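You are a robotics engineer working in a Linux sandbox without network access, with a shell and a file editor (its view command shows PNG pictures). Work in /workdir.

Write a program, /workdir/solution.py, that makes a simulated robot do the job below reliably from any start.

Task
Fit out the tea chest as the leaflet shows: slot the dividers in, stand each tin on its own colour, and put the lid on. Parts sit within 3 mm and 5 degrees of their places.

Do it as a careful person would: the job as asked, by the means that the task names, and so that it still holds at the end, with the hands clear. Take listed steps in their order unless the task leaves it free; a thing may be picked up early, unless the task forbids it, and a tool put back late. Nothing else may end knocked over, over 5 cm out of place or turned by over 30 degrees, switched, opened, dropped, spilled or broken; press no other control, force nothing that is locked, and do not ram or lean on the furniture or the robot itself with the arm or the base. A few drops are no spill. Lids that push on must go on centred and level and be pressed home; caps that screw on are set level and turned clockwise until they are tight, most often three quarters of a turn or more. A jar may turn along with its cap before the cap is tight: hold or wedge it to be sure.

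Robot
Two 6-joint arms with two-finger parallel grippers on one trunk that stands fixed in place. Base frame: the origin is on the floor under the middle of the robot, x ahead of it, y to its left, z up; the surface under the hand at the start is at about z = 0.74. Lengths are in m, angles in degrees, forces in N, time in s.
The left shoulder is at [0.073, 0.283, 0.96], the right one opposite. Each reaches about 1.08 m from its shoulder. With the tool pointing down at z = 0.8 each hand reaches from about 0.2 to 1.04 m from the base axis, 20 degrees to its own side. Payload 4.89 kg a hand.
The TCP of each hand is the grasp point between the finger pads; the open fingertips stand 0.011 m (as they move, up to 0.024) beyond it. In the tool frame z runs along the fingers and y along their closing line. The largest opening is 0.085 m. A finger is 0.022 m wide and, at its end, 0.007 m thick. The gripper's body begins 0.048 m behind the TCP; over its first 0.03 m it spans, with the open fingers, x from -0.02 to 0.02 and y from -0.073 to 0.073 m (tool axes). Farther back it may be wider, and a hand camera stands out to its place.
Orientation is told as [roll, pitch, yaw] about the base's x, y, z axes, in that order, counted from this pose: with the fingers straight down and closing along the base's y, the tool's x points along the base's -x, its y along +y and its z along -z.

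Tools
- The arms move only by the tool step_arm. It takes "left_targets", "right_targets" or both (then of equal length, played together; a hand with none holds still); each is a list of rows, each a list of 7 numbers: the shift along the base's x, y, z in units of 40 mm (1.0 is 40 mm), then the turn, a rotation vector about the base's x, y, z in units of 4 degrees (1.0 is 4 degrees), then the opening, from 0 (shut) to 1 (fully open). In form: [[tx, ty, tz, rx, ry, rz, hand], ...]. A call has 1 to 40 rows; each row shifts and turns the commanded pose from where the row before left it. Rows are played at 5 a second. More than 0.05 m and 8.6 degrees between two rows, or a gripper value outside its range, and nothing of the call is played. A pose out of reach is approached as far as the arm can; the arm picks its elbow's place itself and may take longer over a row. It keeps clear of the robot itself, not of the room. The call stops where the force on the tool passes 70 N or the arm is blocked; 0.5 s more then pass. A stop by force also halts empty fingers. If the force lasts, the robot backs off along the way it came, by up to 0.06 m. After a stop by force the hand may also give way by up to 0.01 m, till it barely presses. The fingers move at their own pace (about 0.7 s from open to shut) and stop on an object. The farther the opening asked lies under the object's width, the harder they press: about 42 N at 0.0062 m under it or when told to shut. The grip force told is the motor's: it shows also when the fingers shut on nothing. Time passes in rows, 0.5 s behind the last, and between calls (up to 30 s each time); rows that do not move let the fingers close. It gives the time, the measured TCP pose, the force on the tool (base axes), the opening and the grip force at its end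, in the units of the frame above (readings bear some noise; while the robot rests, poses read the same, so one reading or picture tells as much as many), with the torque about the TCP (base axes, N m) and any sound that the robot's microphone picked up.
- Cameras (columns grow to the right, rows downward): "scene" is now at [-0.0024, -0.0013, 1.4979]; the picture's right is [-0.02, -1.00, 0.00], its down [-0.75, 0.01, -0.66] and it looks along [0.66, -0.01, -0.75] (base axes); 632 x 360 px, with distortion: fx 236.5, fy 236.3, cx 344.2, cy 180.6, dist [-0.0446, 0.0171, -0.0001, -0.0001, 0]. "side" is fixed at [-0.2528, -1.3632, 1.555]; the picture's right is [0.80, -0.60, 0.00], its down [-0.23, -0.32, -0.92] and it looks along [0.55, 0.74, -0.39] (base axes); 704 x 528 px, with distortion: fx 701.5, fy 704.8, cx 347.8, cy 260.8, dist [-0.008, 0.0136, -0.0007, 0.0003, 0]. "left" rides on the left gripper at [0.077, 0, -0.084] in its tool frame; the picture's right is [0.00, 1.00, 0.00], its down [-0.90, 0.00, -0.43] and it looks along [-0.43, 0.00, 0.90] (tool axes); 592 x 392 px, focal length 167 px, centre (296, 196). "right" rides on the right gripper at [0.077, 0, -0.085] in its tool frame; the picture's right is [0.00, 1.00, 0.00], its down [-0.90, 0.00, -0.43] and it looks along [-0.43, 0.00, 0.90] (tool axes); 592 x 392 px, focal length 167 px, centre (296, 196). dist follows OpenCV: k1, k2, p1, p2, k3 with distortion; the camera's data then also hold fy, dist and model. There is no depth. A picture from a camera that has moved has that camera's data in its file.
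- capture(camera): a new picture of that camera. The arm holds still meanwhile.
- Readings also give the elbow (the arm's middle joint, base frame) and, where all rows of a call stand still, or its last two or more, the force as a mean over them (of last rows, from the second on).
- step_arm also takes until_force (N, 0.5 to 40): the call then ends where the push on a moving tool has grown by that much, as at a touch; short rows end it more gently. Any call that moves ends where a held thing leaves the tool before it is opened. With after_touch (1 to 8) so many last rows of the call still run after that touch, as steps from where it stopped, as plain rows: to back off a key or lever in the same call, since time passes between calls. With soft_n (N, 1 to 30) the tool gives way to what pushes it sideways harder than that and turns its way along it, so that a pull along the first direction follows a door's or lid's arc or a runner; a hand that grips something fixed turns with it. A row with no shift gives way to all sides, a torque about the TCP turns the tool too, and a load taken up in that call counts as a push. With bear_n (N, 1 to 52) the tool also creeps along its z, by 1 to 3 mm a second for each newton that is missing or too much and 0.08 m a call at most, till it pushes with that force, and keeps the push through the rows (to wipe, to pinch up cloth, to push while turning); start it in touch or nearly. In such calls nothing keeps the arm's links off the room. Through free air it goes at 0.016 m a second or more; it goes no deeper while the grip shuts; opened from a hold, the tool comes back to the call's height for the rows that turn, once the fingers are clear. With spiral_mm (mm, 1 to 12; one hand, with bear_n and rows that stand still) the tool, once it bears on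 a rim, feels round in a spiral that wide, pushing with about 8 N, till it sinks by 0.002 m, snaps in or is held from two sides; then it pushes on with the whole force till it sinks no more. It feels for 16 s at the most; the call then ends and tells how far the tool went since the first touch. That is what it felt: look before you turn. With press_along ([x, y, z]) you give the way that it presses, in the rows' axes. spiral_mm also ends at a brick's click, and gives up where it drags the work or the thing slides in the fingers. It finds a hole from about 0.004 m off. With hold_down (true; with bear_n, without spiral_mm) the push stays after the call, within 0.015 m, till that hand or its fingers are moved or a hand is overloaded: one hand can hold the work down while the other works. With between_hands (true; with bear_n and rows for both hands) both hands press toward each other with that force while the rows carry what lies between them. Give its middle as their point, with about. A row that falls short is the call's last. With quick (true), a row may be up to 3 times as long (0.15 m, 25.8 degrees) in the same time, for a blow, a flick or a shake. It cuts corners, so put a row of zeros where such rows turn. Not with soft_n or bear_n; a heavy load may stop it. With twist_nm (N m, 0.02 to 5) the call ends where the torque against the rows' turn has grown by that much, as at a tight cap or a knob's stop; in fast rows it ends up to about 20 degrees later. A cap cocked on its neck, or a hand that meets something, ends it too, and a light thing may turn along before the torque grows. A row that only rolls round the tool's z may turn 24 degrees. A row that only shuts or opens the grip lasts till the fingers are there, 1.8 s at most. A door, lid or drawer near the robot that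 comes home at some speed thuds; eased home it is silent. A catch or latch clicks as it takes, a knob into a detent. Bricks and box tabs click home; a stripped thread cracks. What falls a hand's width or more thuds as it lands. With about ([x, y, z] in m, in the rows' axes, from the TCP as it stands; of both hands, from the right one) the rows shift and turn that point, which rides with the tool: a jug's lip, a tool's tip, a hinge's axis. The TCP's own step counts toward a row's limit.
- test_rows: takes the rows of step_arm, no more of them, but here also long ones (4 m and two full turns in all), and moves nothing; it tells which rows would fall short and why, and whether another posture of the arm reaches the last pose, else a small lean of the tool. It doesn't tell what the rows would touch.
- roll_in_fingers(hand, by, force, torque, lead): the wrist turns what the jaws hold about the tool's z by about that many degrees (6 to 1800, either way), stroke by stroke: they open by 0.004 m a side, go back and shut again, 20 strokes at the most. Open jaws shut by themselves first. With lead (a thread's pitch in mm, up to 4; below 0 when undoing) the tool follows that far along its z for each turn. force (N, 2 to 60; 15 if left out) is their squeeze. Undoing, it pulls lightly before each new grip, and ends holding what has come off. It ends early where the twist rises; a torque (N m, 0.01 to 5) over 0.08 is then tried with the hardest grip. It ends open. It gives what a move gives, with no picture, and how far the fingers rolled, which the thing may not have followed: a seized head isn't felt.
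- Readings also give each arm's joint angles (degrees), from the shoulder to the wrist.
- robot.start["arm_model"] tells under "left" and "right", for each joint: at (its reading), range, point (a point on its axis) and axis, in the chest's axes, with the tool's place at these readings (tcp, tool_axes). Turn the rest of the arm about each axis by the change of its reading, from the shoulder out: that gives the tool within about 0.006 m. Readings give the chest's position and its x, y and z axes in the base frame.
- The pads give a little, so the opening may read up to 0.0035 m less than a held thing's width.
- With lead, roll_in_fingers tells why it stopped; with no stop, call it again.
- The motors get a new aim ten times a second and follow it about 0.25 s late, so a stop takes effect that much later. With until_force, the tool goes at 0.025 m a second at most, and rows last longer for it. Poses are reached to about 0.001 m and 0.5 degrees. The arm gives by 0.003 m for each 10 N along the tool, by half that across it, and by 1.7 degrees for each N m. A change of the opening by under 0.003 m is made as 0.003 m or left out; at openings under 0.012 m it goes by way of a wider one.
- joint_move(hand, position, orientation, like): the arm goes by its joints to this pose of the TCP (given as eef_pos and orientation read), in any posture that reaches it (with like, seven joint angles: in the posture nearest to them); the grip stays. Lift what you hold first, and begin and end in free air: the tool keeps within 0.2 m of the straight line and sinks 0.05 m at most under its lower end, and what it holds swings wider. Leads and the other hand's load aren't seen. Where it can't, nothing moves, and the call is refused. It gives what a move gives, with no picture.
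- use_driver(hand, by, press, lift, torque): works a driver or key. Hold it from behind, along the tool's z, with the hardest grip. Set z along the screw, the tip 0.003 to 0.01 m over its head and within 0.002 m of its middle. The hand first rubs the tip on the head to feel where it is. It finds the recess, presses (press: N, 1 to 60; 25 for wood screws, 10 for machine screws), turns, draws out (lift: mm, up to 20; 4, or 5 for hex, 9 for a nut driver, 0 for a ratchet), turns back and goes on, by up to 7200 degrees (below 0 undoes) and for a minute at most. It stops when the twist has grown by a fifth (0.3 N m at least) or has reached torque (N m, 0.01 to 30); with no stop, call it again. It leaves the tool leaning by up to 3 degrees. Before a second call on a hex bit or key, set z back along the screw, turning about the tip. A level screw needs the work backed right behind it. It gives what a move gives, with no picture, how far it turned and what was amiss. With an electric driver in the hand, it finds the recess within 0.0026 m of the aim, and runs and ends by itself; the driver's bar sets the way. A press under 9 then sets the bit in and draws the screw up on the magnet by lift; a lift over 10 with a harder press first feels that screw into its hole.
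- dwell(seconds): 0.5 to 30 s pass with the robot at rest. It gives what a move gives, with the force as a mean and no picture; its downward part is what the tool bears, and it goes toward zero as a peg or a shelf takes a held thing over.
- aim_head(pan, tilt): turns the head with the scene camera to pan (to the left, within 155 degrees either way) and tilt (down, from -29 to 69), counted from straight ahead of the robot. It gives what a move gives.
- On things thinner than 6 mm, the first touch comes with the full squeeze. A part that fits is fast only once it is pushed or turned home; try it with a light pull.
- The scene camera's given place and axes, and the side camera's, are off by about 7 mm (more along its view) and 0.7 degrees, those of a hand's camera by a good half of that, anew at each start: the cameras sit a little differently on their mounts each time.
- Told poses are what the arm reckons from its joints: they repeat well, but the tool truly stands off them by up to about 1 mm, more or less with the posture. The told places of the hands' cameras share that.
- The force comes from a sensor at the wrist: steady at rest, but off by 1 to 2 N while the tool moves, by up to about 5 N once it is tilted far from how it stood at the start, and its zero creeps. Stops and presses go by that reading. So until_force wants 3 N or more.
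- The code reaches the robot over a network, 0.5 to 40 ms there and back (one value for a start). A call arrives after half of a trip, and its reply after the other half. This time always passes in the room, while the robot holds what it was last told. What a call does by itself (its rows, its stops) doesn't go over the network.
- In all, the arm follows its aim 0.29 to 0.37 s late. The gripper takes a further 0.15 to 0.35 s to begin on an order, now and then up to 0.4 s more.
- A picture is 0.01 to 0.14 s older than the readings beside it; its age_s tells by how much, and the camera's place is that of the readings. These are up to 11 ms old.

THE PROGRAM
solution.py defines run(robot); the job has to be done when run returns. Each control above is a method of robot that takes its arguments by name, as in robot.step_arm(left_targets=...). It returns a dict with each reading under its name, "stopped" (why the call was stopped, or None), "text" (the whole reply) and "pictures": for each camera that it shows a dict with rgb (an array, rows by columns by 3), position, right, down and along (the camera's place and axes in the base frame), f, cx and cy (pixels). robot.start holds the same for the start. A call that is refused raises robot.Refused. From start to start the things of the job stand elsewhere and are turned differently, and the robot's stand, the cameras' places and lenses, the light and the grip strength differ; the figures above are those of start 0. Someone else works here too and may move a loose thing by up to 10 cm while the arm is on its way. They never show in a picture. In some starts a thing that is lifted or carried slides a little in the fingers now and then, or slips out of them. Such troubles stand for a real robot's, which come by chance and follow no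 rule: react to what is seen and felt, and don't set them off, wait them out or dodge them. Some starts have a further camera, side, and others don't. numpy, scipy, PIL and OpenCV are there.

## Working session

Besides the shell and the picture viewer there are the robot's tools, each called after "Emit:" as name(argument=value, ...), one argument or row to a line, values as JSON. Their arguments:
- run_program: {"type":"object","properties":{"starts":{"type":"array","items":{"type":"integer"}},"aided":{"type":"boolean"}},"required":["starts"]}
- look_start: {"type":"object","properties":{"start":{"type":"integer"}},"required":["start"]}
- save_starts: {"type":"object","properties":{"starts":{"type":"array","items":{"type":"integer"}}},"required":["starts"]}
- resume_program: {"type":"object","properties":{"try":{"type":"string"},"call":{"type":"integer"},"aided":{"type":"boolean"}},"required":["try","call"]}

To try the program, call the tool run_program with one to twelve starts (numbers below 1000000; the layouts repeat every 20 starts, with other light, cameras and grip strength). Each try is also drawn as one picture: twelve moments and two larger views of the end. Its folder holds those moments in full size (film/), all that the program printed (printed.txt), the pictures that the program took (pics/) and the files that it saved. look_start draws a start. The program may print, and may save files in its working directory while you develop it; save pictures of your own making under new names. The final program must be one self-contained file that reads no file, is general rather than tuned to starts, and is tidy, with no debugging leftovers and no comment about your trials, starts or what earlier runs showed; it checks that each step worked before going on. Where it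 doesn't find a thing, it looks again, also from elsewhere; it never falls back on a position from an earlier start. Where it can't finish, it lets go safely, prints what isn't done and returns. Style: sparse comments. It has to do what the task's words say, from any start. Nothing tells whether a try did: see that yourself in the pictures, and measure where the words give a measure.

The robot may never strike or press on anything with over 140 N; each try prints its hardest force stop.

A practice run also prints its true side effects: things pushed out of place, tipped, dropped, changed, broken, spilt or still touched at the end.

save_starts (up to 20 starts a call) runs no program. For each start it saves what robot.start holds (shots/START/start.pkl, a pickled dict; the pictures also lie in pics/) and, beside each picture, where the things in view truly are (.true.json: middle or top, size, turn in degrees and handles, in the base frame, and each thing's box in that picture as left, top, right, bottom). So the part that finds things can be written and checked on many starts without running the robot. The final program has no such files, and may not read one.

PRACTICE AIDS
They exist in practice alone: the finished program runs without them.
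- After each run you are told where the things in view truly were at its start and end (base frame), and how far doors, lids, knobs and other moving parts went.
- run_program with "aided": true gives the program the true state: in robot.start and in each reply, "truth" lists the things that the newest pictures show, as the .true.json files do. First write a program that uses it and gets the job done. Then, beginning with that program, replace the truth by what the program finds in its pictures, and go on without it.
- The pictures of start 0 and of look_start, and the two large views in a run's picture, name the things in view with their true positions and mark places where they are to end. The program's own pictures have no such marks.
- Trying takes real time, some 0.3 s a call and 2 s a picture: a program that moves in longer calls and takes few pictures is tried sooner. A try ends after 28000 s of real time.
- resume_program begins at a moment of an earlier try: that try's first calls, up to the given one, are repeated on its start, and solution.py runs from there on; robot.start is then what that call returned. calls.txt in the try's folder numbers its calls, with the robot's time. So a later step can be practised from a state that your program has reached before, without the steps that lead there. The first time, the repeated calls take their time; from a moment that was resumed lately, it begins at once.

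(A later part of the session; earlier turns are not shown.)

```bash
cd /workdir; cat src/e_tins.py src/f_fallen.py src/g_arm.py
```

```text
# ---------------------------------------------------------------- the tins

TOP_RADIUS, TOP_EDGE = 0.0217, 0.055
GREY = np.array([1.14, 1.0, 0.86])
# The hue of each tin's top, and how far shade and glare may shift it.
HUES = {"camomile": (49, 18), "ginger": (27, 18), "rooibos": (8, 18), "assam": (219, 25),
        "sencha": (183, 30), "mint": (114, 45), "rose": (335, 70), "berry": (277, 50)}
NAME_SCALES = (0.77, 0.805)


def search_discs(view, near, half, step=0.00125):
    """The places of tins whose tops show round, on the level of a pose and around it, the clearest first."""
    points, rgb, valid = view.plan(near.raised(TIN_HEIGHT), half + TOP_RADIUS, step)
    dy, dx = np.gradient(np.log(cv2.GaussianBlur(rgb, (0, 0), 1) + 20), axis=(0, 1))
    slope = ((dx + 1j * dy) ** 2).sum(-1) * valid / ((dx ** 2 + dy ** 2).sum(-1) + 0.03 ** 2)
    radius = TOP_RADIUS / step
    axis = np.arange(-round(radius) - 2, round(radius) + 3)
    offset = axis + 1j * axis[:, None]
    ring = np.exp(-0.5 * ((np.abs(offset) - radius) / 0.6) ** 2 + 2j * np.angle(offset))
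    ring /= np.abs(ring).sum()
    score = sum(cv2.filter2D(part(slope).astype(np.float32), -1, part(ring).astype(np.float32),
                             borderType=cv2.BORDER_CONSTANT) for part in (np.real, np.imag))
    peaks = (score > 0.45) & (score >= cv2.dilate(score, (np.abs(offset) < 1.8 * radius).astype(np.uint8)))
    return [Pose(x, y, near.z) for x, y, _ in points[peaks][np.argsort(-score[peaks])]]


def teas_like(colour):
    """The teas whose tins may show this colour, each with how far it is off."""
    if colour is None:
        return {}
    hue, saturation, value = cv2.cvtColor(np.float32([[colour / GREY]]), cv2.COLOR_RGB2HSV)[0, 0]
    misses = {tea: abs(wrap(hue - usual)) / spread for tea, (usual, spread) in HUES.items() if saturation * value > 8}
    return {tea: miss for tea, miss in {**misses, "oolong": saturation * value / 28}.items() if miss < 1}


def top_colour(view, tin):
    return view.colour(tin.world(np.vstack([radius * circle(36) for radius in (0.015, 0.018)]) + UP * TIN_HEIGHT))


def tin_model(_):
    return edge_circle(TOP_RADIUS, TOP_EDGE), ()


def name_points(pose, scale=1.0, margin=0):
    x, y = np.meshgrid(np.arange(-45 - margin, 46 + margin), np.arange(-15 - margin, 16 + margin))
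    return pose.world(np.dstack([x, y, 0 * x]) * 0.0005 * scale)


def lettering(view, points):
    grey = np.log(view.sample(view.project(points)).mean(-1) + 20)
    return grey - cv2.GaussianBlur(grey, (0, 0), 5)


def read_patches(views, chest):
    """The name printed on each patch, as a template for the same name on its tin."""
    names = {}
    for tea, (column, row, _) in TEAS.items():
        points = name_points(chest * Pose(*(PATCH_PITCH * (column, row)), FLOOR))
        shares = [view.sees(points[::5, ::5].reshape(-1, 3), chest_boxes(chest)).mean() for view in views]
        names[tea] = np.mean([lettering(view, points) for view, share in zip(views, shares) if share == max(shares)], 0)
    return names


def read_name(view, tin, name):
    """The tin's pose, turned as the name on its top runs, and how well that name matches."""
    def match(yaw, scale, detail=lambda image: image):
        seen = lettering(view, name_points(tin.but(yaw=yaw) * Pose(z=TIN_HEIGHT), scale, 4))
        return float(cv2.matchTemplate(detail(seen), detail(name), cv2.TM_CCOEFF_NORMED).max())

    rough = max(range(0, 360, 5), key=lambda yaw: match(yaw, NAME_SCALES[1]))
    trials = [(rough + flip + change, scale) for flip in (0, 180) for change in range(-5, 6) for scale in NAME_SCALES]
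    yaw, scale = max(trials, key=lambda trial: match(*trial) + match(*trial, lambda image: np.diff(image, axis=1)))
    return tin.but(yaw=wrap(yaw)), match(yaw, scale)


def identify(view, tin, names):
    """The tea that a tin's colour and name tell, the tin's pose with the name's turn, and how well the name matches."""
    misses = teas_like(top_colour(view, tin))
    readings = [(tea, *read_name(view, tin, names[tea])) for tea in misses]
    return max(readings, key=lambda reading: reading[2] - 0.25 * misses[reading[0]], default=(None, tin, 0.0))


# ---------------------------------------------------------------- things that have fallen
# Here a pose is that of the thing's centre: a tin's with z toward its top, a divider's with z out of its upper face.

# The hue of each tin's paint and its spread, its least saturation, and its least chroma before the chest's wood.
PAINTS = {"camomile": (48, 11, 0.5, 44), "ginger": (25, 9, 0.6, 68), "rooibos": (7, 12, 0.5, 32),
          "assam": (220, 20, 0.25, 14), "sencha": (172, 28, 0.27, 14), "mint": (108, 32, 0.33, 18),
          "rose": (347, 27, 0.2, 22), "berry": (286, 32, 0.22, 12)}
BAND = 0.016
# The hue of each wood and its spread, and its least and greatest brightness.
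TIMBERS = {"long": (20, 10, 22, 100), "short": (36.5, 4.5, 50, 255)}
NOTCH = {"long": 0.031, "short": 0.029}
PITCH_RANGE = (-43, 53)


def outline(view, points):
    mask = np.zeros(view.rgb.shape[:2], np.uint8)
    hull = cv2.convexHull(np.int32(np.clip(view.project(points), -2000, 2000) * 16))
    return cv2.fillConvexPoly(mask, hull, 1, shift=4)


def hsv(view):
    return cv2.split(cv2.cvtColor(view.smooth / np.float32(GREY), cv2.COLOR_RGB2HSV))


def beside(view, boxes):
    shown = view.shows(np.indices(view.rgb.shape[:2])[::-1].transpose(1, 2, 0))
    return shown & (sum(outline(view, corners(solid)) for solid in boxes) == 0)


def laid_out(views, images, points):
    return np.array([cv2.remap(image, np.float32(view.project(points)), None, cv2.INTER_NEAREST)
                     for view, image in zip(views, images)])


def fit_outline(views, images, shape, near, bounds):
    """The pose, within bounds about another, at which a shape's outline takes in most of the images, and how much."""
    areas = [outline(view, near.world(shape)).sum() + 1 for view in views]

    def pose_at(changes):
        return Pose(*near.values + Pose(**dict(zip(bounds, changes))).values)

    def loss(changes):
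        points = pose_at(changes).world(shape)
        return -np.mean([cv2.sumElems(image * outline(view, points))[0] / area
                         for view, image, area in zip(views, images, areas)])

    best = differential_evolution(loss, list(bounds.values()), popsize=14, maxiter=80, tol=0.002, seed=0, polish=False)
    return pose_at(best.x), -best.fun


def paint(view, tea, chest):
    """For each pixel: 1 for this tea's paint, a little under 0 for anything else, 0 where that can't be told."""
    hue, saturation, value = hsv(view)
    chroma = saturation * value
    before_wood = outline(view, corners(box(chest, *CHEST_HALF, RIM)))
    paints = {name: (np.abs(wrap(hue - usual)) < spread) & (saturation > least)
              & (chroma > faintest / (2 - before_wood)) for name, (usual, spread, least, faintest) in PAINTS.items()}
    paints["rose"] &= (saturation < 0.5) & (value > 55)
    paints["oolong"] = (value < 34) & (chroma < 8)
    told = beside(view, [box(cell_pose(chest, tea), *np.add(PATCH_HALF, 0.002), 0)])
    return np.float32(np.where(paints[tea], 1, np.where(sum(paints.values()), -0.05, -0.3)) * told)


def search_paint(views, tea, chest, near, step=0.004):
    """Where a tin-sized blot of this paint shows best on the level of a pose, the nearer to it the better."""
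    points = views[0].plan(Pose(0.55, 0.2, near.z), 0.36, step)[0]
    maps = laid_out(views, [paint(view, tea, chest) for view in views], points)
    painted = (maps > 0).sum(0) / ((maps != 0).sum(0) + 0.3)
    score = cv2.GaussianBlur(painted, (0, 0), 0.016 / step) - cv2.GaussianBlur(painted, (0, 0), 0.045 / step)
    score /= 1 + (np.linalg.norm(points - near.place, axis=-1) / 0.2) ** 2
    return Pose(*points[np.unravel_index(score.argmax(), score.shape)]) if score.max() > 0.02 else None


def fit_fallen(views, tea, chest, near):
    rims = np.vstack([TIN_RADIUS * circle(16) + end * UP * TIN_HEIGHT / 2 for end in (-1, 1)])
    bounds = dict(x=(-0.05, 0.05), y=(-0.05, 0.05), z=(0, 0.055), yaw=(-110, 110), roll=(-110, 110))
    return fit_outline(views, [paint(view, tea, chest) for view in views], rims, Pose(*near.place), bounds)


def line_contrast(colours, gap):
    before, on, after = colours[:, :-2 * gap], colours[:, gap:-gap], colours[:, 2 * gap:]
    return np.maximum(np.linalg.norm(on - (before + after) / 2, axis=-1) - np.linalg.norm(before - after, axis=-1), 0)


def band_shows(views, tin):
    """How clearly a metal band runs round the tin where it would if this end were its top."""
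    heights, around = BAND + np.arange(-0.007, 0.0071, 0.0005), circle(48)
    points = tin.world(TIN_RADIUS * around[:, None] + heights[:, None] * UP)
    lines = []
    for view in views:
        toward = view.eye - points[:, 0]
        facing = ((around @ tin.axes.T) * toward).sum(1) > 0.3 * np.linalg.norm(toward, axis=1)
        colours = tint(view.sample(view.project(points), sharp=True))[facing & view.sees(points[:, 0])]
        lines.append(line_contrast(colours, 5).sum(0).max())
    return sum(lines)


def search_room(view, table, step=0.004):
    points, rgb, valid = view.plan(Pose(0.38, 0.12, table), 0.2, step)
    colours = tint(cv2.GaussianBlur(rgb, (0, 0), 1.5), 0.12)
    bare = valid & (np.linalg.norm(colours - np.median(colours[valid & (points[..., 0] > 0.3)], 0), axis=-1) < 0.09)
    room = cv2.distanceTransform(np.uint8(bare), cv2.DIST_L2, 5) * step
    score = np.minimum(room, 0.08) - 0.15 * np.linalg.norm(points[..., :2] - (0.38, 0.12), axis=-1)
    at = np.unravel_index(score.argmax(), score.shape)
    return Pose(*points[at]), float(room[at])


def tin_grips():
    """Poses of the hand in a tin's frame that take it by its sides or by its ends, each with the width gripped."""
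    for spin in range(0, 360, 10):
        for roll in (90, -90):
            yield Pose(yaw=spin, roll=roll) * Pose(z=0.018), TIN_HEIGHT
        for slope in range(-170, 181, 10):
            back = 0.012 + 0.011 * abs(np.cos(np.radians(slope))) ** 3
            for shift in np.linspace(-1, 1, 5) * (0.011 + 0.008 * abs(np.sin(np.radians(slope)))):
                yield Pose(z=shift, yaw=spin, pitch=slope) * Pose(z=back), 2 * TIN_RADIUS


def set_down(held, room):
    """The hand's pose that stands the held tin at a place if the wrist can lean so far, or else lays it across."""
    x, y, z = held.axes[:, 2]
    pitches = [wrap(tilt - np.degrees(np.arctan2(x, z))) for tilt in (0, 90, -90, 180)]
    low, high = PITCH_RANGE
    hand = Pose() if abs(y) > 0.7 else Pose(yaw=-90, pitch=next(pitch for pitch in pitches if low < pitch < high))
    tin = hand * held
    height = TIN_HEIGHT / 2 if abs(tin.axes[2, 2]) > 0.7 else TIN_RADIUS
    return Pose(*room.raised(height).place - tin.place, hand.yaw, hand.pitch)


def timber(view, kind, boxes):
    """For each pixel: 1 for the wood of this kind of divider, under 0 for anything else, 0 where that can't be told."""
    hue, saturation, value = hsv(view)
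    usual, spread, darkest, brightest = TIMBERS[kind]
    wood = (np.abs(hue - usual) < spread) & (saturation > 0.15) & (value > darkest) & (value < brightest)
    return np.float32(np.where(wood, 1, -0.6) * beside(view, boxes))


def fit_lying(views, kind, near, boxes, step=0.003):
    """The pose of a divider that lies or leans near a place on the table, and how well its wood fills its outline."""
    images, half = [timber(view, kind, boxes) for view in views], (DIVIDER_LENGTH[kind] / 2, DIVIDER_HEIGHT / 2)
    lines = [((-half[0], y), (half[0], y), 1 / 3) for y in (-0.011, 0, 0.011)]
    grids = [views[0].plan(near.raised(height), 0.24, step)[0] for height in (0.004, 0.016, 0.03, 0.045)]
    rough = best_of([sweep(laid_out(views, images, points).mean(0), points, lines, range(-90, 90, 5), step, 1)
                     for points in grids])[0]
    bounds = dict(x=(-0.04, 0.04), y=(-0.04, 0.04), z=(0.002, 0.055), yaw=(-12, 12), pitch=(-25, 25), roll=(-90, 90))
    shape = corners(box(Pose(z=-DIVIDER_THICKNESS / 2), *half, DIVIDER_THICKNESS))
    pose, score = fit_outline(views, images, shape, rough.but(z=near.z), bounds)
    edges = edge_rectangle(UP * DIVIDER_THICKNESS / 2, half, count=24, part=0.9)
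    return fit_pose(views, lambda _: (edges, boxes), pose, ALL_AXES, (4, 2.5, 2.5))[0], score


def notches_show(views, kind, lying, boxes):
    """How clearly the two notches open toward the lying divider's y."""
    along = np.arange(-0.009, 0.0091, 0.0005)
    rows = [(side * NOTCH[kind], y) for side in (-1, 1) for y in (0.005, 0.009, 0.013)]
    points = lying.world([[(x + shift, y, DIVIDER_THICKNESS / 2) for shift in along] for x, y in rows])
    total = np.zeros(len(along) - 20)
    for view in views:
        colours = tint(view.sample(view.project(points), sharp=True), 0.6)[view.sees(points[:, 18], boxes)]
        total += line_contrast(colours, 10).sum(0)
    return total.max() / len(views) / len(rows)


# ---------------------------------------------------------------- the arms

MAX_OPENING = 0.085
CAMERA = Pose(-0.077, 0, 0.084)
RESOLUTION = np.array([0.00045] * 3 + [0.3] * 3)


def tip_depth(opening):
    return 0.024 - 0.013 * (opening / MAX_OPENING) ** 2.7


def hand_points(opening):
    """Points on the lower faces of fingers, linkage, body and camera."""
    half, tip = opening / 2, -tip_depth(opening)
    faces = [((-0.011, 0.011), (half, half + 0.007), tip), ((-0.011, 0.011), (half, half + 0.013), tip + 0.009),
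             ((-0.013, 0.013), (half, half + 0.022), 0.022), ((-0.02, 0.02), (0, 0.073), 0.048),
             ((-0.04, 0.04), (0, 0.045), 0.09), ((-0.105, -0.05), (0, 0.04), 0.065)]
    return np.array([(x, side * y, z) for xs, ys, z in faces for side in (-1, 1)
                     for x in np.linspace(*xs, 4) for y in np.linspace(*ys, 4)])


def eye_at(eye):
    return eye * ~CAMERA


class Setback(Trouble):
    """Something that another attempt may get past."""


class Slip(Setback):
    """What the hand held has left it."""


class Arm:
    def __init__(self, robot, side):
        self.robot, self.side = robot, side
        self.mount, self.gain, self.table = np.zeros(6), 1.0, TABLE_Z
        self.read(robot.start)
        self.aim, self.asked_opening = self.pose, MAX_OPENING
        self.load = self.taken_at = None
        self.lead = np.zeros(3)

    def read(self, reply):
        self.pose = Pose(*reply[self.side + "_eef_pos"], *reply[self.side + "_orientation"][::-1])
        self.opening = reply[self.side + "_width"]

    def path(self, stops, stride):
        poses = [self.aim]
        for stop in stops:
            change = stop.values - poses[-1].values
            count = max(np.linalg.norm(change[:3]) / stride, np.linalg.norm(change[3:]) / min(stride * 500, 7.5), 1)
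            steps = np.linspace(poses[-1].values, stop.values, int(np.ceil(count)) + 1)
            poses += [Pose(*values) for values in steps[1:]]
        return poses

    def play(self, poses, **options):
        """Goes through the poses; tells why it was stopped, if it was."""
        for first in range(0, len(poses) - 1, 40):
            part = poses[first:first + 41]
            rows = [[*((b.place - a.place) / 0.04).tolist(),
                     *(Rotation.from_matrix(b.axes @ a.axes.T).as_rotvec(degrees=True) / 4).tolist(),
                     self.asked_opening / MAX_OPENING] for a, b in zip(part, part[1:])]
            reply = self.robot.step_arm(**{self.side + "_targets": rows}, **options)
            self.read(reply)
            stopped = reply["stopped"] or ""
            self.aim = self.pose if stopped else part[-1]
            if "row's line" in stopped:
                line = np.vstack([np.linspace(a.values, b.values, 20) for a, b in zip(part, part[1:])])
                gaps = (line - self.pose.values) * [1, 1, 1, 0.001, 0.001, 0.001]
                self.aim = Pose(*line[np.linalg.norm(gaps, axis=1).argmin()])
            if self.load and ("left the tool" in stopped or self.opening < self.load / 2):
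                self.load = None
                raise Slip(f"a part slipped out of the {self.side} hand")
            if stopped:
                return stopped
        return None

    def move(self, *stops, stride=None, rest=2):
        """Goes through the stops in free air. Resting at the last, it also makes up for any drift of the aim."""
        stride = stride or (0.016 if self.load else 0.03)
        for _ in range(3):
            stopped = self.play(self.path(stops + stops[-1:] * rest, stride))
            if stopped and "left the tool" in stopped:
                continue
            if stopped:
                raise Setback(f"the {self.side} arm was stopped: {stopped}")
            miss = self.pose.values - self.aim.values
            miss[3] = wrap(miss[3])
            if np.linalg.norm(miss[:3]) > 0.006:
                self.aim = Pose(*self.aim.values + miss)
                raise Setback(f"the {self.side} arm fell short of its aim")
            if not rest:
                return
            drift = miss - np.clip(miss, -RESOLUTION, RESOLUTION)
            self.aim, stops = Pose(*self.aim.values + drift), stops[-1:]
            if (np.abs(drift) < 0.6 * RESOLUTION).all():
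                return

    def feel(self, *stops, force, stride=0.004):
        """Goes slowly through the stops until it meets this force; tells whether it did."""
        return bool(self.play(self.path(stops, stride), until_force=force))

    def travel(self, stop, height):
        """Goes to a pose, crossing over at no less than this height."""
        stops = [stop]
        if stop.apart(self.aim) > 0.012 or abs(stop.yaw - self.aim.yaw) > 8:
            if stop.z < height:
                stops.insert(0, stop.but(z=height))
            if self.aim.z < height - 0.003:
                stops.insert(0, self.aim.but(z=height))
        self.move(*stops)

    def set_opening(self, opening):
        self.asked_opening, self.load = float(opening), None
        self.play([self.aim] * 4)

    def grip(self, width, tolerance):
        """Shuts the fingers; tells whether they hold something of this width, and opens them again if not."""
        before = self.asked_opening
        self.set_opening(0)
        if abs(self.opening - width) > tolerance:
            self.set_opening(before)
            return False
        self.load, self.taken_at = self.opening, self.aim
        return True

    def look(self):
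        picture = self.robot.capture(camera=self.side)["pictures"][self.side]
        return View(picture, self.mount, self.gain, self.opening)
```

```bash
cd /workdir; sed -n 1,470p src/h_job.py
```

```text
# ---------------------------------------------------------------- the job

CARRY, DIVIDER_CARRY = 0.078, 0.06
FINGER_HALF_WIDTH, FINGER_THICKNESS, TIP_THICKNESS = 0.011, 0.013, 0.007
WRIST = (0, 0, 0.242)
# The forearm passes left of the wrist, and a window sill stands out from the wall.
WRIST_TO_WALL = 0.238
MAX_YAW = 125
# The leaflet leans back from no less than this far behind the chest's middle.
LEAFLET_GAP = 0.175
PINCH_OPENING = 0.04
TIN_OPENING, CELL_OPENING, TIN_PLAY = 0.056, 0.052, 0.012


def finger_room(hand, opening, tins):
    if not tins:
        return 1.0
    level = np.abs(Pose(hand.x, hand.y, yaw=hand.yaw).local([tin.place for tin in tins]))
    along = np.maximum(level[:, 0] - FINGER_HALF_WIDTH - 0.0003 * abs(hand.pitch), 0)
    across = np.maximum(level[:, 1] - opening / 2 - FINGER_THICKNESS, 0)
    return np.hypot(along, across).min() - TIN_RADIUS


def agree(one, other, distance, angle):
    return one.apart(other) < distance and abs(wrap(one.yaw - other.yaw)) < angle


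def turned_like(pose, other):
    """The pose, by half turns as near to the other's yaw as may be."""
    return pose.but(yaw=other.yaw + wrap(pose.yaw - other.yaw, 180))


class Job:
    def __init__(self, robot):
        self.robot = robot
        self.left, self.right = Arm(robot, "left"), Arm(robot, "right")
        self.arm, self.wall = self.left, None
        self.chest = self.lid = self.lid_rest = None
        self.names, self.tins = {}, {}
        self.standing, self.stray = [], None
        self.slots, self.teas, self.closed = [], [], False

    # ------------------------------------------------------------ getting about

    @property
    def table(self):
        return self.arm.table

    def park(self, arm):
        arm.asked_opening = MAX_OPENING
        y = 0.3 if arm is self.left else -0.33
        arm.travel(Pose(0.47, y, self.table + 0.27), self.table + 0.16)

    def work_with(self, arm):
        if arm is not self.arm:
            self.park(self.arm)
        self.arm, self.chest = arm, self.chest.but(z=arm.table)

    def look_from(self, eye):
        hand = eye_at(eye)
        if self.arm is self.left and self.wall:
            hand = hand.but(y=hand.y - max(hand.world(WRIST)[1] + WRIST_TO_WALL - self.wall, 0))
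        self.arm.travel(hand, min(hand.z, self.table + 0.12))
        return self.arm.look()

    def find_wall(self):
        """How far to the left the wall stands; without one in sight, how far the view is clear."""
        for x in (0.55, 0.48):
            wall, clearness = search_wall(self.look_from(Pose(x, 0.3, self.table + 0.33)), self.table)
            log("wall", wall, clearness)
            if clearness > 0.04:
                return wall
        return WALL_RANGE[1]

    def withdraw(self):
        """Sets what the hand holds back where it was taken, and rises clear of everything."""
        arm = self.arm
        if arm.load:
            arm.travel(arm.taken_at.raised(0.05), arm.taken_at.z + CARRY)
            arm.feel(arm.taken_at.raised(-0.01), force=6)
        if not arm.asked_opening:
            arm.set_opening(arm.opening + 0.01)
        arm.move(arm.aim.but(z=max(arm.aim.z, self.table + 0.14)), stride=0.02, rest=0)

    # ------------------------------------------------------------ the chest

    def chest_box(self):
        return box(self.chest, *CHEST_HALF, RIM)

    def see_chest(self, view, others=(), slack=0.0):
        """Whether the view shows the chest; notes its pose, unless that has changed by less than the slack."""
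        pose, support = fit_pose([view], chest_model(self.slots, self.teas, others), self.chest)
        log("chest", pose, support)
        if support > 0.6 and not agree(pose, self.chest, slack, slack * 500):
            self.chest = pose
        return support > 0.6

    def head_views(self):
        yield View(self.robot.start["pictures"]["scene"])
        for pan in (0, 25, -25):
            self.robot.aim_head(pan=pan, tilt=50)
            yield View(self.robot.capture(camera="scene")["pictures"]["scene"])

    def spot_chest(self):
        for view in self.head_views():
            self.chest, score = search_chest(view, Pose(0.62, 0, self.table), 0.3)
            if score > 0.6:
                return
        raise Trouble("the chest isn't to be seen")

    def find_chest(self):
        tag("find chest")
        for dx, dy, height in ((-0.07, 0, 0.26), (-0.12, 0, 0.36), (0, 0.1, 0.32), (0, -0.1, 0.32)):
            view = self.look_from(Pose(self.chest.x + dx, self.chest.y + dy, self.table + height))
            pose, score = search_chest(view, self.chest, 0.16, self.teas)
            log("NOTE search chest", pose, score)
            if score > 0.6:
                self.chest = pose
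                if self.see_chest(view):
                    return
        raise Setback("the chest isn't to be seen")

    def hover(self, place, load=lambda hand: (), slack=0.0):
        """Brings the hand to place(), a pose that follows the chest, and makes sure of the chest from there."""
        for found in (False, True):
            self.arm.travel(place(), place().z)
            view = self.arm.look()
            if self.see_chest(view, load(self.arm.pose), slack) or found:
                return view
            self.find_chest()

    def look_down_on_chest(self):
        return self.hover(lambda: eye_at(self.chest.but(yaw=wrap(self.chest.yaw, 90)) * Pose(-0.01, 0, 0.24)))

    def calibrate(self):
        """Finds how the hand's camera sits, from five views of the empty chest."""
        tag("calib")
        views, chests = [], []
        for back, height, yaw, pitch in ((0.06, 0.22, 0, 0), (0.06, 0.18, 70, 0), (0, 0.22, 0, 15),
                                         (0.06, 0.18, -70, 0), (0.11, 0.15, 0, -22)):
            view = self.look_from(self.chest.but(yaw=yaw) * Pose(-back, 0, height, pitch=pitch))
            view.remount(np.zeros(6))
            chest, score = search_chest(view, self.chest, 0.14)
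            if score < 0.6:
                self.find_chest()
                raise Setback("the chest wasn't where it had been seen")
            self.chest = chest
            views.append(view)
            chests.append(fit_pose([view], chest_model(), chest, ("x", "y", "z", "yaw"))[0])
        mount, chest, support = calibrate(views, chests)
        log("mount", mount, chest, support)
        if support < 0.8:
            raise Setback("the views of the chest don't agree")
        self.arm.mount, self.arm.gain, self.arm.table = mount, white_balance(views, chest), chest.z
        self.chest = chest
        self.names = self.names or read_patches(views, chest)

    # ------------------------------------------------------------ dividers

    def right_views(self):
        for x, dy, height in ((0.53, -0.25, 0.28), (0.63, -0.25, 0.3), (0.45, -0.1, 0.3), (0.55, -0.4, 0.3)):
            self.arm.asked_opening = MAX_OPENING
            eye = Pose(x, self.chest.y + dy, self.table + height)
            yield self.look_from(eye), Pose(x + 0.08, eye.y, self.table + TRAY_FLOOR)

    def see_lid(self, view, near, avoid=()):
        pose, score = search_lid(view, near, 0.2, avoid)
        pose, support = fit_pose([view], lid_model, pose)
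        log("lid", pose, score, support)
        if score > 0.35 and support > 0.5:
            self.lid = pose
        return score > 0.35 and support > 0.5

    def lid_boxes(self):
        return [box(self.lid, *LID_HALF, LID_HEIGHT)] if self.lid else []

    def see_dividers(self, view, near, kind):
        avoid, found, least = [self.chest_box()] + self.lid_boxes(), [], 0.45
        for _ in range(sum(slot[0] == kind for slot in SLOTS if slot not in self.slots)):
            pose, score = search_divider(view, kind, near, 0.2, avoid + [divider_box(other, kind) for other in found])
            log("search divider", kind, pose, score)
            if score > least:
                found.append(fit_pose([view], divider_model(kind), pose, ("y", "yaw"), (3, 2))[0])
                least = 0.85 * score
        return found

    def find_divider(self, kind):
        """The standing divider of this kind that is nearest to the chest; notes where the others stand."""
        tag("find divider", kind)
        for view, near in self.right_views():
            self.see_lid(view, near, [self.chest_box()])
            seen = {wood: self.see_dividers(view, near, wood) for wood in DIVIDER_LENGTH}
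            if seen[kind]:
                nearest = min(seen[kind], key=self.chest.apart)
                self.standing = [divider_box(pose, wood) for wood in seen for pose in seen[wood] if pose is not nearest]
                return nearest
        raise Setback(f"no {kind} divider is to be seen")

    def measure_divider(self, kind, divider):
        self.arm.asked_opening = 0.014
        for _ in range(3):
            self.arm.travel(divider.raised(0.075), self.table + 0.11)
            view = self.arm.look()
            fits = [fit_pose([view], divider_model(kind, anywhere), divider, ("y", "yaw"))
                    for anywhere in (False, True)]
            divider, support = fits[0] if fits[0][1] > 0.45 else best_of(fits)
            shifted, clearness = find_end(view, kind, divider)
            log("divider", shifted, support, clearness)
            if support < 0.45 or (clearness < 0.025 and not self.stray) or kind_of(view, divider) != kind:
                break
            divider = shifted if clearness > 0.06 or shifted.apart(divider) < 0.005 else divider
            if divider.apart(self.arm.pose) < 0.012:
                return divider
        return None

    def lid_side(self, divider):
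        """1 or -1 if the lid is close to the divider's left or right, else 0."""
        if self.lid is None:
            return 0
        frame = divider.local(self.lid.world(edge_rectangle(0 * UP, LID_HALF, count=100, part=1)[:, :3]))
        gap = min(frame[np.abs(frame[:, 0]) < 0.015, 1], key=abs, default=1.0)
        log("gap", gap)
        return np.sign(gap) if abs(gap) < 0.025 else 0

    def nudge_lid(self, divider, side):
        """Slides the lid aside with a fingertip, to make room for the finger next to the divider."""
        arm = self.arm
        arm.asked_opening = 0.004
        start = divider.but(z=self.lid.z + LID_HEIGHT - 0.004 + tip_depth(0.004))
        arm.move(start.raised(0.008))
        if not arm.feel(start, force=6):
            arm.feel(start * Pose(y=side * (0.0205 - 0.002 - TIP_THICKNESS)), force=8, stride=0.002)
        arm.move(start.raised(0.002), stride=0.004, rest=0)

    def take_divider(self, kind, near):
        """Takes the divider that stands near a pose; returns its pose in the hand, or None if it isn't there."""
        tag("divider pre", kind)
        arm, divider = self.arm, self.measure_divider(kind, near)
        side = divider and self.lid_side(divider)
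        if side:
            self.nudge_lid(divider, side)
            divider = self.measure_divider(kind, divider)
            arm.set_opening(0.01)
        if divider is None:
            return None
        grasp = divider.raised(DIVIDER_HEIGHT + 0.004)
        aside = grasp * Pose(y=-side * 0.001)
        arm.move(aside.raised(0.034))
        if arm.feel(aside.raised(0.012), grasp, force=8):
            raise Setback(f"the fingers met something beside the {kind} divider")
        if not arm.grip(DIVIDER_THICKNESS, 0.0025):
            raise Setback(f"the fingers missed the {kind} divider")
        held = ~arm.pose * divider
        arm.move(grasp.raised(0.02), stride=0.007, rest=0)
        return Pose(held.x, 0, held.z)

    def divider_at(self, slot, held, inward=0.0, height=0.0, pitch=0.0):
        """The hand's pose that has the divider's near lower corner so far from its home."""
        home, half = slot_pose(self.chest, slot), DIVIDER_LENGTH[slot[0]] / 2
        return home.but(yaw=wrap(home.yaw, 180)) * Pose(inward - half, 0, height, pitch=pitch) * Pose(half) * ~held

    def level_divider(self, slot, held):
        """Rests the divider on the chest's wall, which levels it in the fingers and tells how low it hangs."""
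        arm, (kind, x, y, yaw) = self.arm, slot
        wall = min(((kind, *(side * np.sign([x, y]) * np.add(LINER_HALF, LIP_HALF) / 2), yaw) for side in (-1, 1)),
                   key=lambda wall: slot_pose(self.chest, wall).apart(arm.pose))
        tag("divider level", kind)
        self.hover(lambda: self.divider_at(wall, held, height=DIVIDER_CARRY - FLOOR),
                   lambda hand: [divider_box(hand * held, kind)])
        rest = self.divider_at(wall, held, height=RIM - FLOOR)
        if not arm.feel(rest.raised(-0.02), force=10, stride=0.003):
            raise Setback(f"the {kind} divider didn't come to rest on the chest's wall")
        log("hangs", rest.z - arm.pose.z)
        return held.raised(rest.z - arm.pose.z)

    def ease_home(self, home):
        """Jiggles a divider that has caught at a crossing; tells whether it is home."""
        arm = self.arm
        for x, y in ((-1, 0), (1, 0), (0, -1), (0, 1)):
            log("short of home", arm.pose.z - home.z)
            if not 0.0025 < arm.pose.z - home.z < 0.02:
                break
            aside = home * Pose(0.0012 * x, 0.0012 * y)
            arm.move(aside.but(z=arm.pose.z + 0.005), stride=0.004, rest=1)
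            arm.feel(aside.raised(0.008), home.raised(-0.005), force=12, stride=0.002)
        return arm.pose.z - home.z <= 0.0025

    def insert_divider(self, slot, held):
        """The near end goes in first; the far end is then drawn back over the rim till it drops into its slot."""
        arm, kind, depth = self.arm, slot[0], RIM - FLOOR
        for _ in range(3):
            held = self.level_divider(slot, held)
            tag("divider hover", kind)
            arm.move(arm.aim.raised(0.012), stride=0.008, rest=0)
            view = self.hover(lambda: self.divider_at(slot, held, -0.018, depth + 0.012),
                              lambda hand: [divider_box(hand * held, kind)], 0.0015)
            seen, clearness = find_end(view, kind, arm.pose * held, 0.014)
            log("in hand", ~arm.pose * seen, held, clearness)
            if clearness > 0.06:
                held = ~arm.pose * seen
            arm.move(self.divider_at(slot, held, 0.0015, depth + 0.005, -3), stride=0.012)
            way = ((0.0015, depth - 0.005, -3), (0.0015, depth - 0.005, -1), (-0.0005, depth - 0.0052, -0.7),
                   (-0.002, depth - 0.0055, -0.5), (0, depth - 0.008), (0, depth - 0.018), (0, -0.005))
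            arm.feel(*(self.divider_at(slot, held, *stop) for stop in way), force=12, stride=0.0015)
            if self.ease_home(self.divider_at(slot, held)):
                arm.set_opening(0.014)
                arm.move(arm.aim.but(z=self.table + 0.11), rest=0)
                return
            log("NOTE divider not home")
            arm.move(arm.aim.but(z=self.table + DIVIDER_CARRY - held.z), stride=0.005)
        raise Setback(f"the {kind} divider doesn't go into its slots")

    def slot_is_filled(self, slot):
        tag("divider check", slot[0])
        for turn in (45, -45):
            view = self.look_from(self.chest.but(yaw=wrap(self.chest.yaw, 90) + turn) * Pose(-0.09, 0, 0.19))
            home = slot_pose(self.chest, slot)
            pose, support = fit_pose([view], divider_model(slot[0], True), home, ("y", "yaw"), (3, 2))
            log("slot", slot, ~home * pose, support)
            if support > 0.5 and agree(pose, home, 0.0025, 2):
                return True
        return False

    def fit_divider(self, slot):
        """After a setback, a divider that may have fallen is looked for first."""
        kind = slot[0]
        self.work_with(self.right)
        try:
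            held = (self.stray and self.take_stray(kind)) or self.take_divider(kind, self.find_divider(kind))
            if held is None:
                raise Setback(f"the {kind} divider isn't where it was seen")
            self.insert_divider(slot, held)
            if not self.slot_is_filled(slot):
                raise Setback(f"the {kind} divider doesn't show in its slots")
        except Slip:
            self.stray = Pose(*(self.arm.pose.place + self.arm.taken_at.place) / 2)
            raise
        except Setback:
            self.stray = self.stray or self.chest.but(y=self.chest.y - 0.13)
            raise
        self.slots.append(slot)
        self.stray = None

    # ------------------------------------------------------------ a divider that has fallen

    def solids(self):
        chest = walls(self.chest, CHEST_HALF, 0.014, RIM) + chest_boxes(self.chest, self.slots, self.teas)
        return chest + self.lid_boxes() + self.standing

    def floor_box(self):
        return box(Pose(z=self.table - 0.1), 2, 2, 0.1)

    def leaflet_box(self, thing):
        foot = Pose(max(thing.x + 0.045, self.chest.x + LEAFLET_GAP), 0, self.table, pitch=20)
        return box(foot * Pose(0.5), 0.5, 2, 2)

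    def measure_lying(self, kind):
        """The pose, with y toward its top, of a divider that has come to rest near where one strayed, or None."""
        tag("lying", kind)
        self.arm.asked_opening = MAX_OPENING
        near = Pose(self.stray.x, min(self.stray.y, 0.12), self.table)
        views = [self.look_from(Pose(near.x + dx, near.y + dy, near.z + 0.24, yaw))
                 for dx, dy, yaw in ((0, 0.09, -90), (-0.06, -0.09, 0), (-0.07, 0.02, 0), (0, -0.06, 90))]
        lying, score = fit_lying(views, kind, near, self.solids())
        lying, notches = best_of([(pose, notches_show(views, kind, pose, self.solids()))
                                  for pose in (lying, lying * Pose(yaw=180))])
        log("NOTE lying", lying, score, notches)
        if score < 0.15 + 0.15 * abs(lying.axes[2, 2]) or notches < 0.08:
            return None
        self.stray = lying
        return lying if kind == "long" else lying * Pose(yaw=180)

    def plan_pinch(self, lying):
        """The hand's pose that takes a lying divider by its edges toward one end, or None if there is no room."""
        plans, boxes = [], self.solids() + [self.leaflet_box(lying)]
        for side, along, turn in itertools.product((-1, 1), np.arange(0.052, 0.08, 0.006), (0, 180)):
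            hand = lying * Pose(side * along, 0, tip_depth(PINCH_OPENING) - 0.001, turn)
            hand, points = hand.but(yaw=wrap(hand.yaw)), hand.world(hand_points(PINCH_OPENING))
            gap = clearance(points, boxes)
            if abs(hand.yaw) <= MAX_YAW and gap > 0.001 and clearance(points, [self.floor_box()]) > -0.003:
                plans.append((hand, min(gap, 0.02) - along / 10 - hand.x / 100 - abs(hand.yaw) / 1e5))
        return best_of(plans)[0] if plans else None

    def pinch(self, hand):
        """Tells whether the fingers got down beside the divider's edges; if so, it is in the hand."""
        arm = self.arm
        arm.asked_opening = PINCH_OPENING
        arm.travel(hand * Pose(z=0.045), self.table + 0.13)
        if arm.feel(hand * Pose(z=-0.005), force=4, stride=0.003):
            high = (~hand * arm.pose).z
            log("NOTE pinch touch", high)
            if high > 0.002:
                arm.move(hand * Pose(z=0.06), stride=0.015, rest=0)
                return False
            arm.move(hand * Pose(z=high + 0.0003), rest=0)
        if not arm.grip(DIVIDER_HEIGHT - 0.001, 0.004):
            raise Setback("the fingers missed the lying divider")
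        return True

    def drag(self, lying):
        """Slides a divider with the fingertips: aside if it lies above the tray's rim, or else out toward the robot."""
        arm, level = self.arm, Pose(*lying.place, wrap(lying.yaw, 180))
        aside = [level * Pose(y=y) for y in (0.018, -0.018) if lying.z > self.table + 0.013]
        aside = [goal for goal in aside if self.plan_pinch(lying.but(x=goal.x, y=goal.y))]
        goal = aside[0] if aside else level * Pose(-np.clip(level.x - 0.38, 0.02, 0.12))
        log("NOTE drag", level, goal)
        hand = level.but(yaw=wrap(level.yaw + 90, 180)).raised(DIVIDER_THICKNESS / 2 + tip_depth(0.03))
        arm.asked_opening = 0.03
        arm.travel(hand.raised(0.045), self.table + 0.13)
        if arm.feel(hand.raised(-0.008), force=5, stride=0.003):
            arm.move(arm.aim.raised(-0.002), rest=0)
            arm.feel(arm.aim.but(x=goal.x, y=goal.y), force=12)
        arm.move(arm.aim.raised(0.05), stride=0.015, rest=0)
        self.stray = goal

    def hand_over(self, held):
        """The left hand takes the divider from the right, by its faces and from its top; returns its pose there."""
        giver, taker = self.right, self.left
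        lying = Pose(0.42, self.chest.y - 0.04, self.table + 0.11, yaw=-20, roll=45)
        hand, grasp = lying * ~held, lying * Pose(roll=-90) * Pose(z=DIVIDER_HEIGHT / 2 + 0.004)
        hand = hand.but(yaw=wrap(hand.yaw - 70) + 70)
        giver.move(giver.aim.raised(0.02), stride=0.007, rest=0)
        giver.travel(hand, self.table + 0.13)
        taker.asked_opening = 0.03
        taker.travel(grasp * Pose(z=0.06), self.table + 0.16)
        if taker.feel(grasp, force=6) or not taker.grip(DIVIDER_THICKNESS, 0.003):
            taker.move(grasp * Pose(z=0.06), stride=0.015, rest=0)
            self.park(taker)
            raise Setback("the left hand didn't get hold of the divider")
        giver.set_opening(0.05)
        giver.move(hand * Pose(z=0.06), stride=0.015, rest=0)
        self.work_with(taker)
        taker.taken_at = Pose(0.38, lying.y, self.table + DIVIDER_HEIGHT + 0.004)
        self.stray = taker.taken_at
        return Pose(z=-DIVIDER_HEIGHT - 0.004)

    def take_stray(self, kind):
        """Takes a divider that lies, leans or stands on top of something; returns its pose in the hand, or None."""
        for _ in range(5):
            lying = self.measure_lying(kind)
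            if lying is None:
                return None
            if abs(lying.axes[2, 2]) < 0.5:
                foot = Pose(*lying.place, wrap(lying.yaw, 180)).raised(-DIVIDER_HEIGHT / 2)
                on_tray = foot.z < self.table + 0.025 and outside(foot.place, [self.chest_box()])
                return None if on_tray else self.take_divider(kind, foot)
            hand = self.plan_pinch(lying)
            log("NOTE pinch", hand)
            if hand and self.pinch(hand):
                return self.hand_over((~hand * lying).but(z=(~self.arm.pose * lying).z))
            self.drag(lying)
        raise Setback(f"there is no room for the fingers beside the {kind} divider")

    # ------------------------------------------------------------ tins

    def note_tins(self, view, near, half):
        for tin in search_discs(view, near.but(z=self.table + 0.003), half):
            if tin.y > self.chest.y - 0.15 and outside(tin.place, [self.chest_box()]):
                tea, tin, match = identify(view, tin, self.names)
                if tea not in self.teas and match > (0.65 if tea in self.tins else 0.45):
                    self.tins[tea] = tin

    def survey_tins(self, tea):
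        """Looks about till the tin shows upright; returns the views."""
        tag("tin survey")
        self.arm.asked_opening, views = MAX_OPENING, []
        for x, y, height in ((0.58, 0.26, 0.36), (0.68, 0.26, 0.3), (0.55, 0, 0.36), (0.42, 0.2, 0.32)):
            eye = Pose(x, self.chest.y + y, self.table + height)
            views.append(self.look_from(eye))
            self.note_tins(views[-1], eye.but(x=x + 0.05), 0.3)
```

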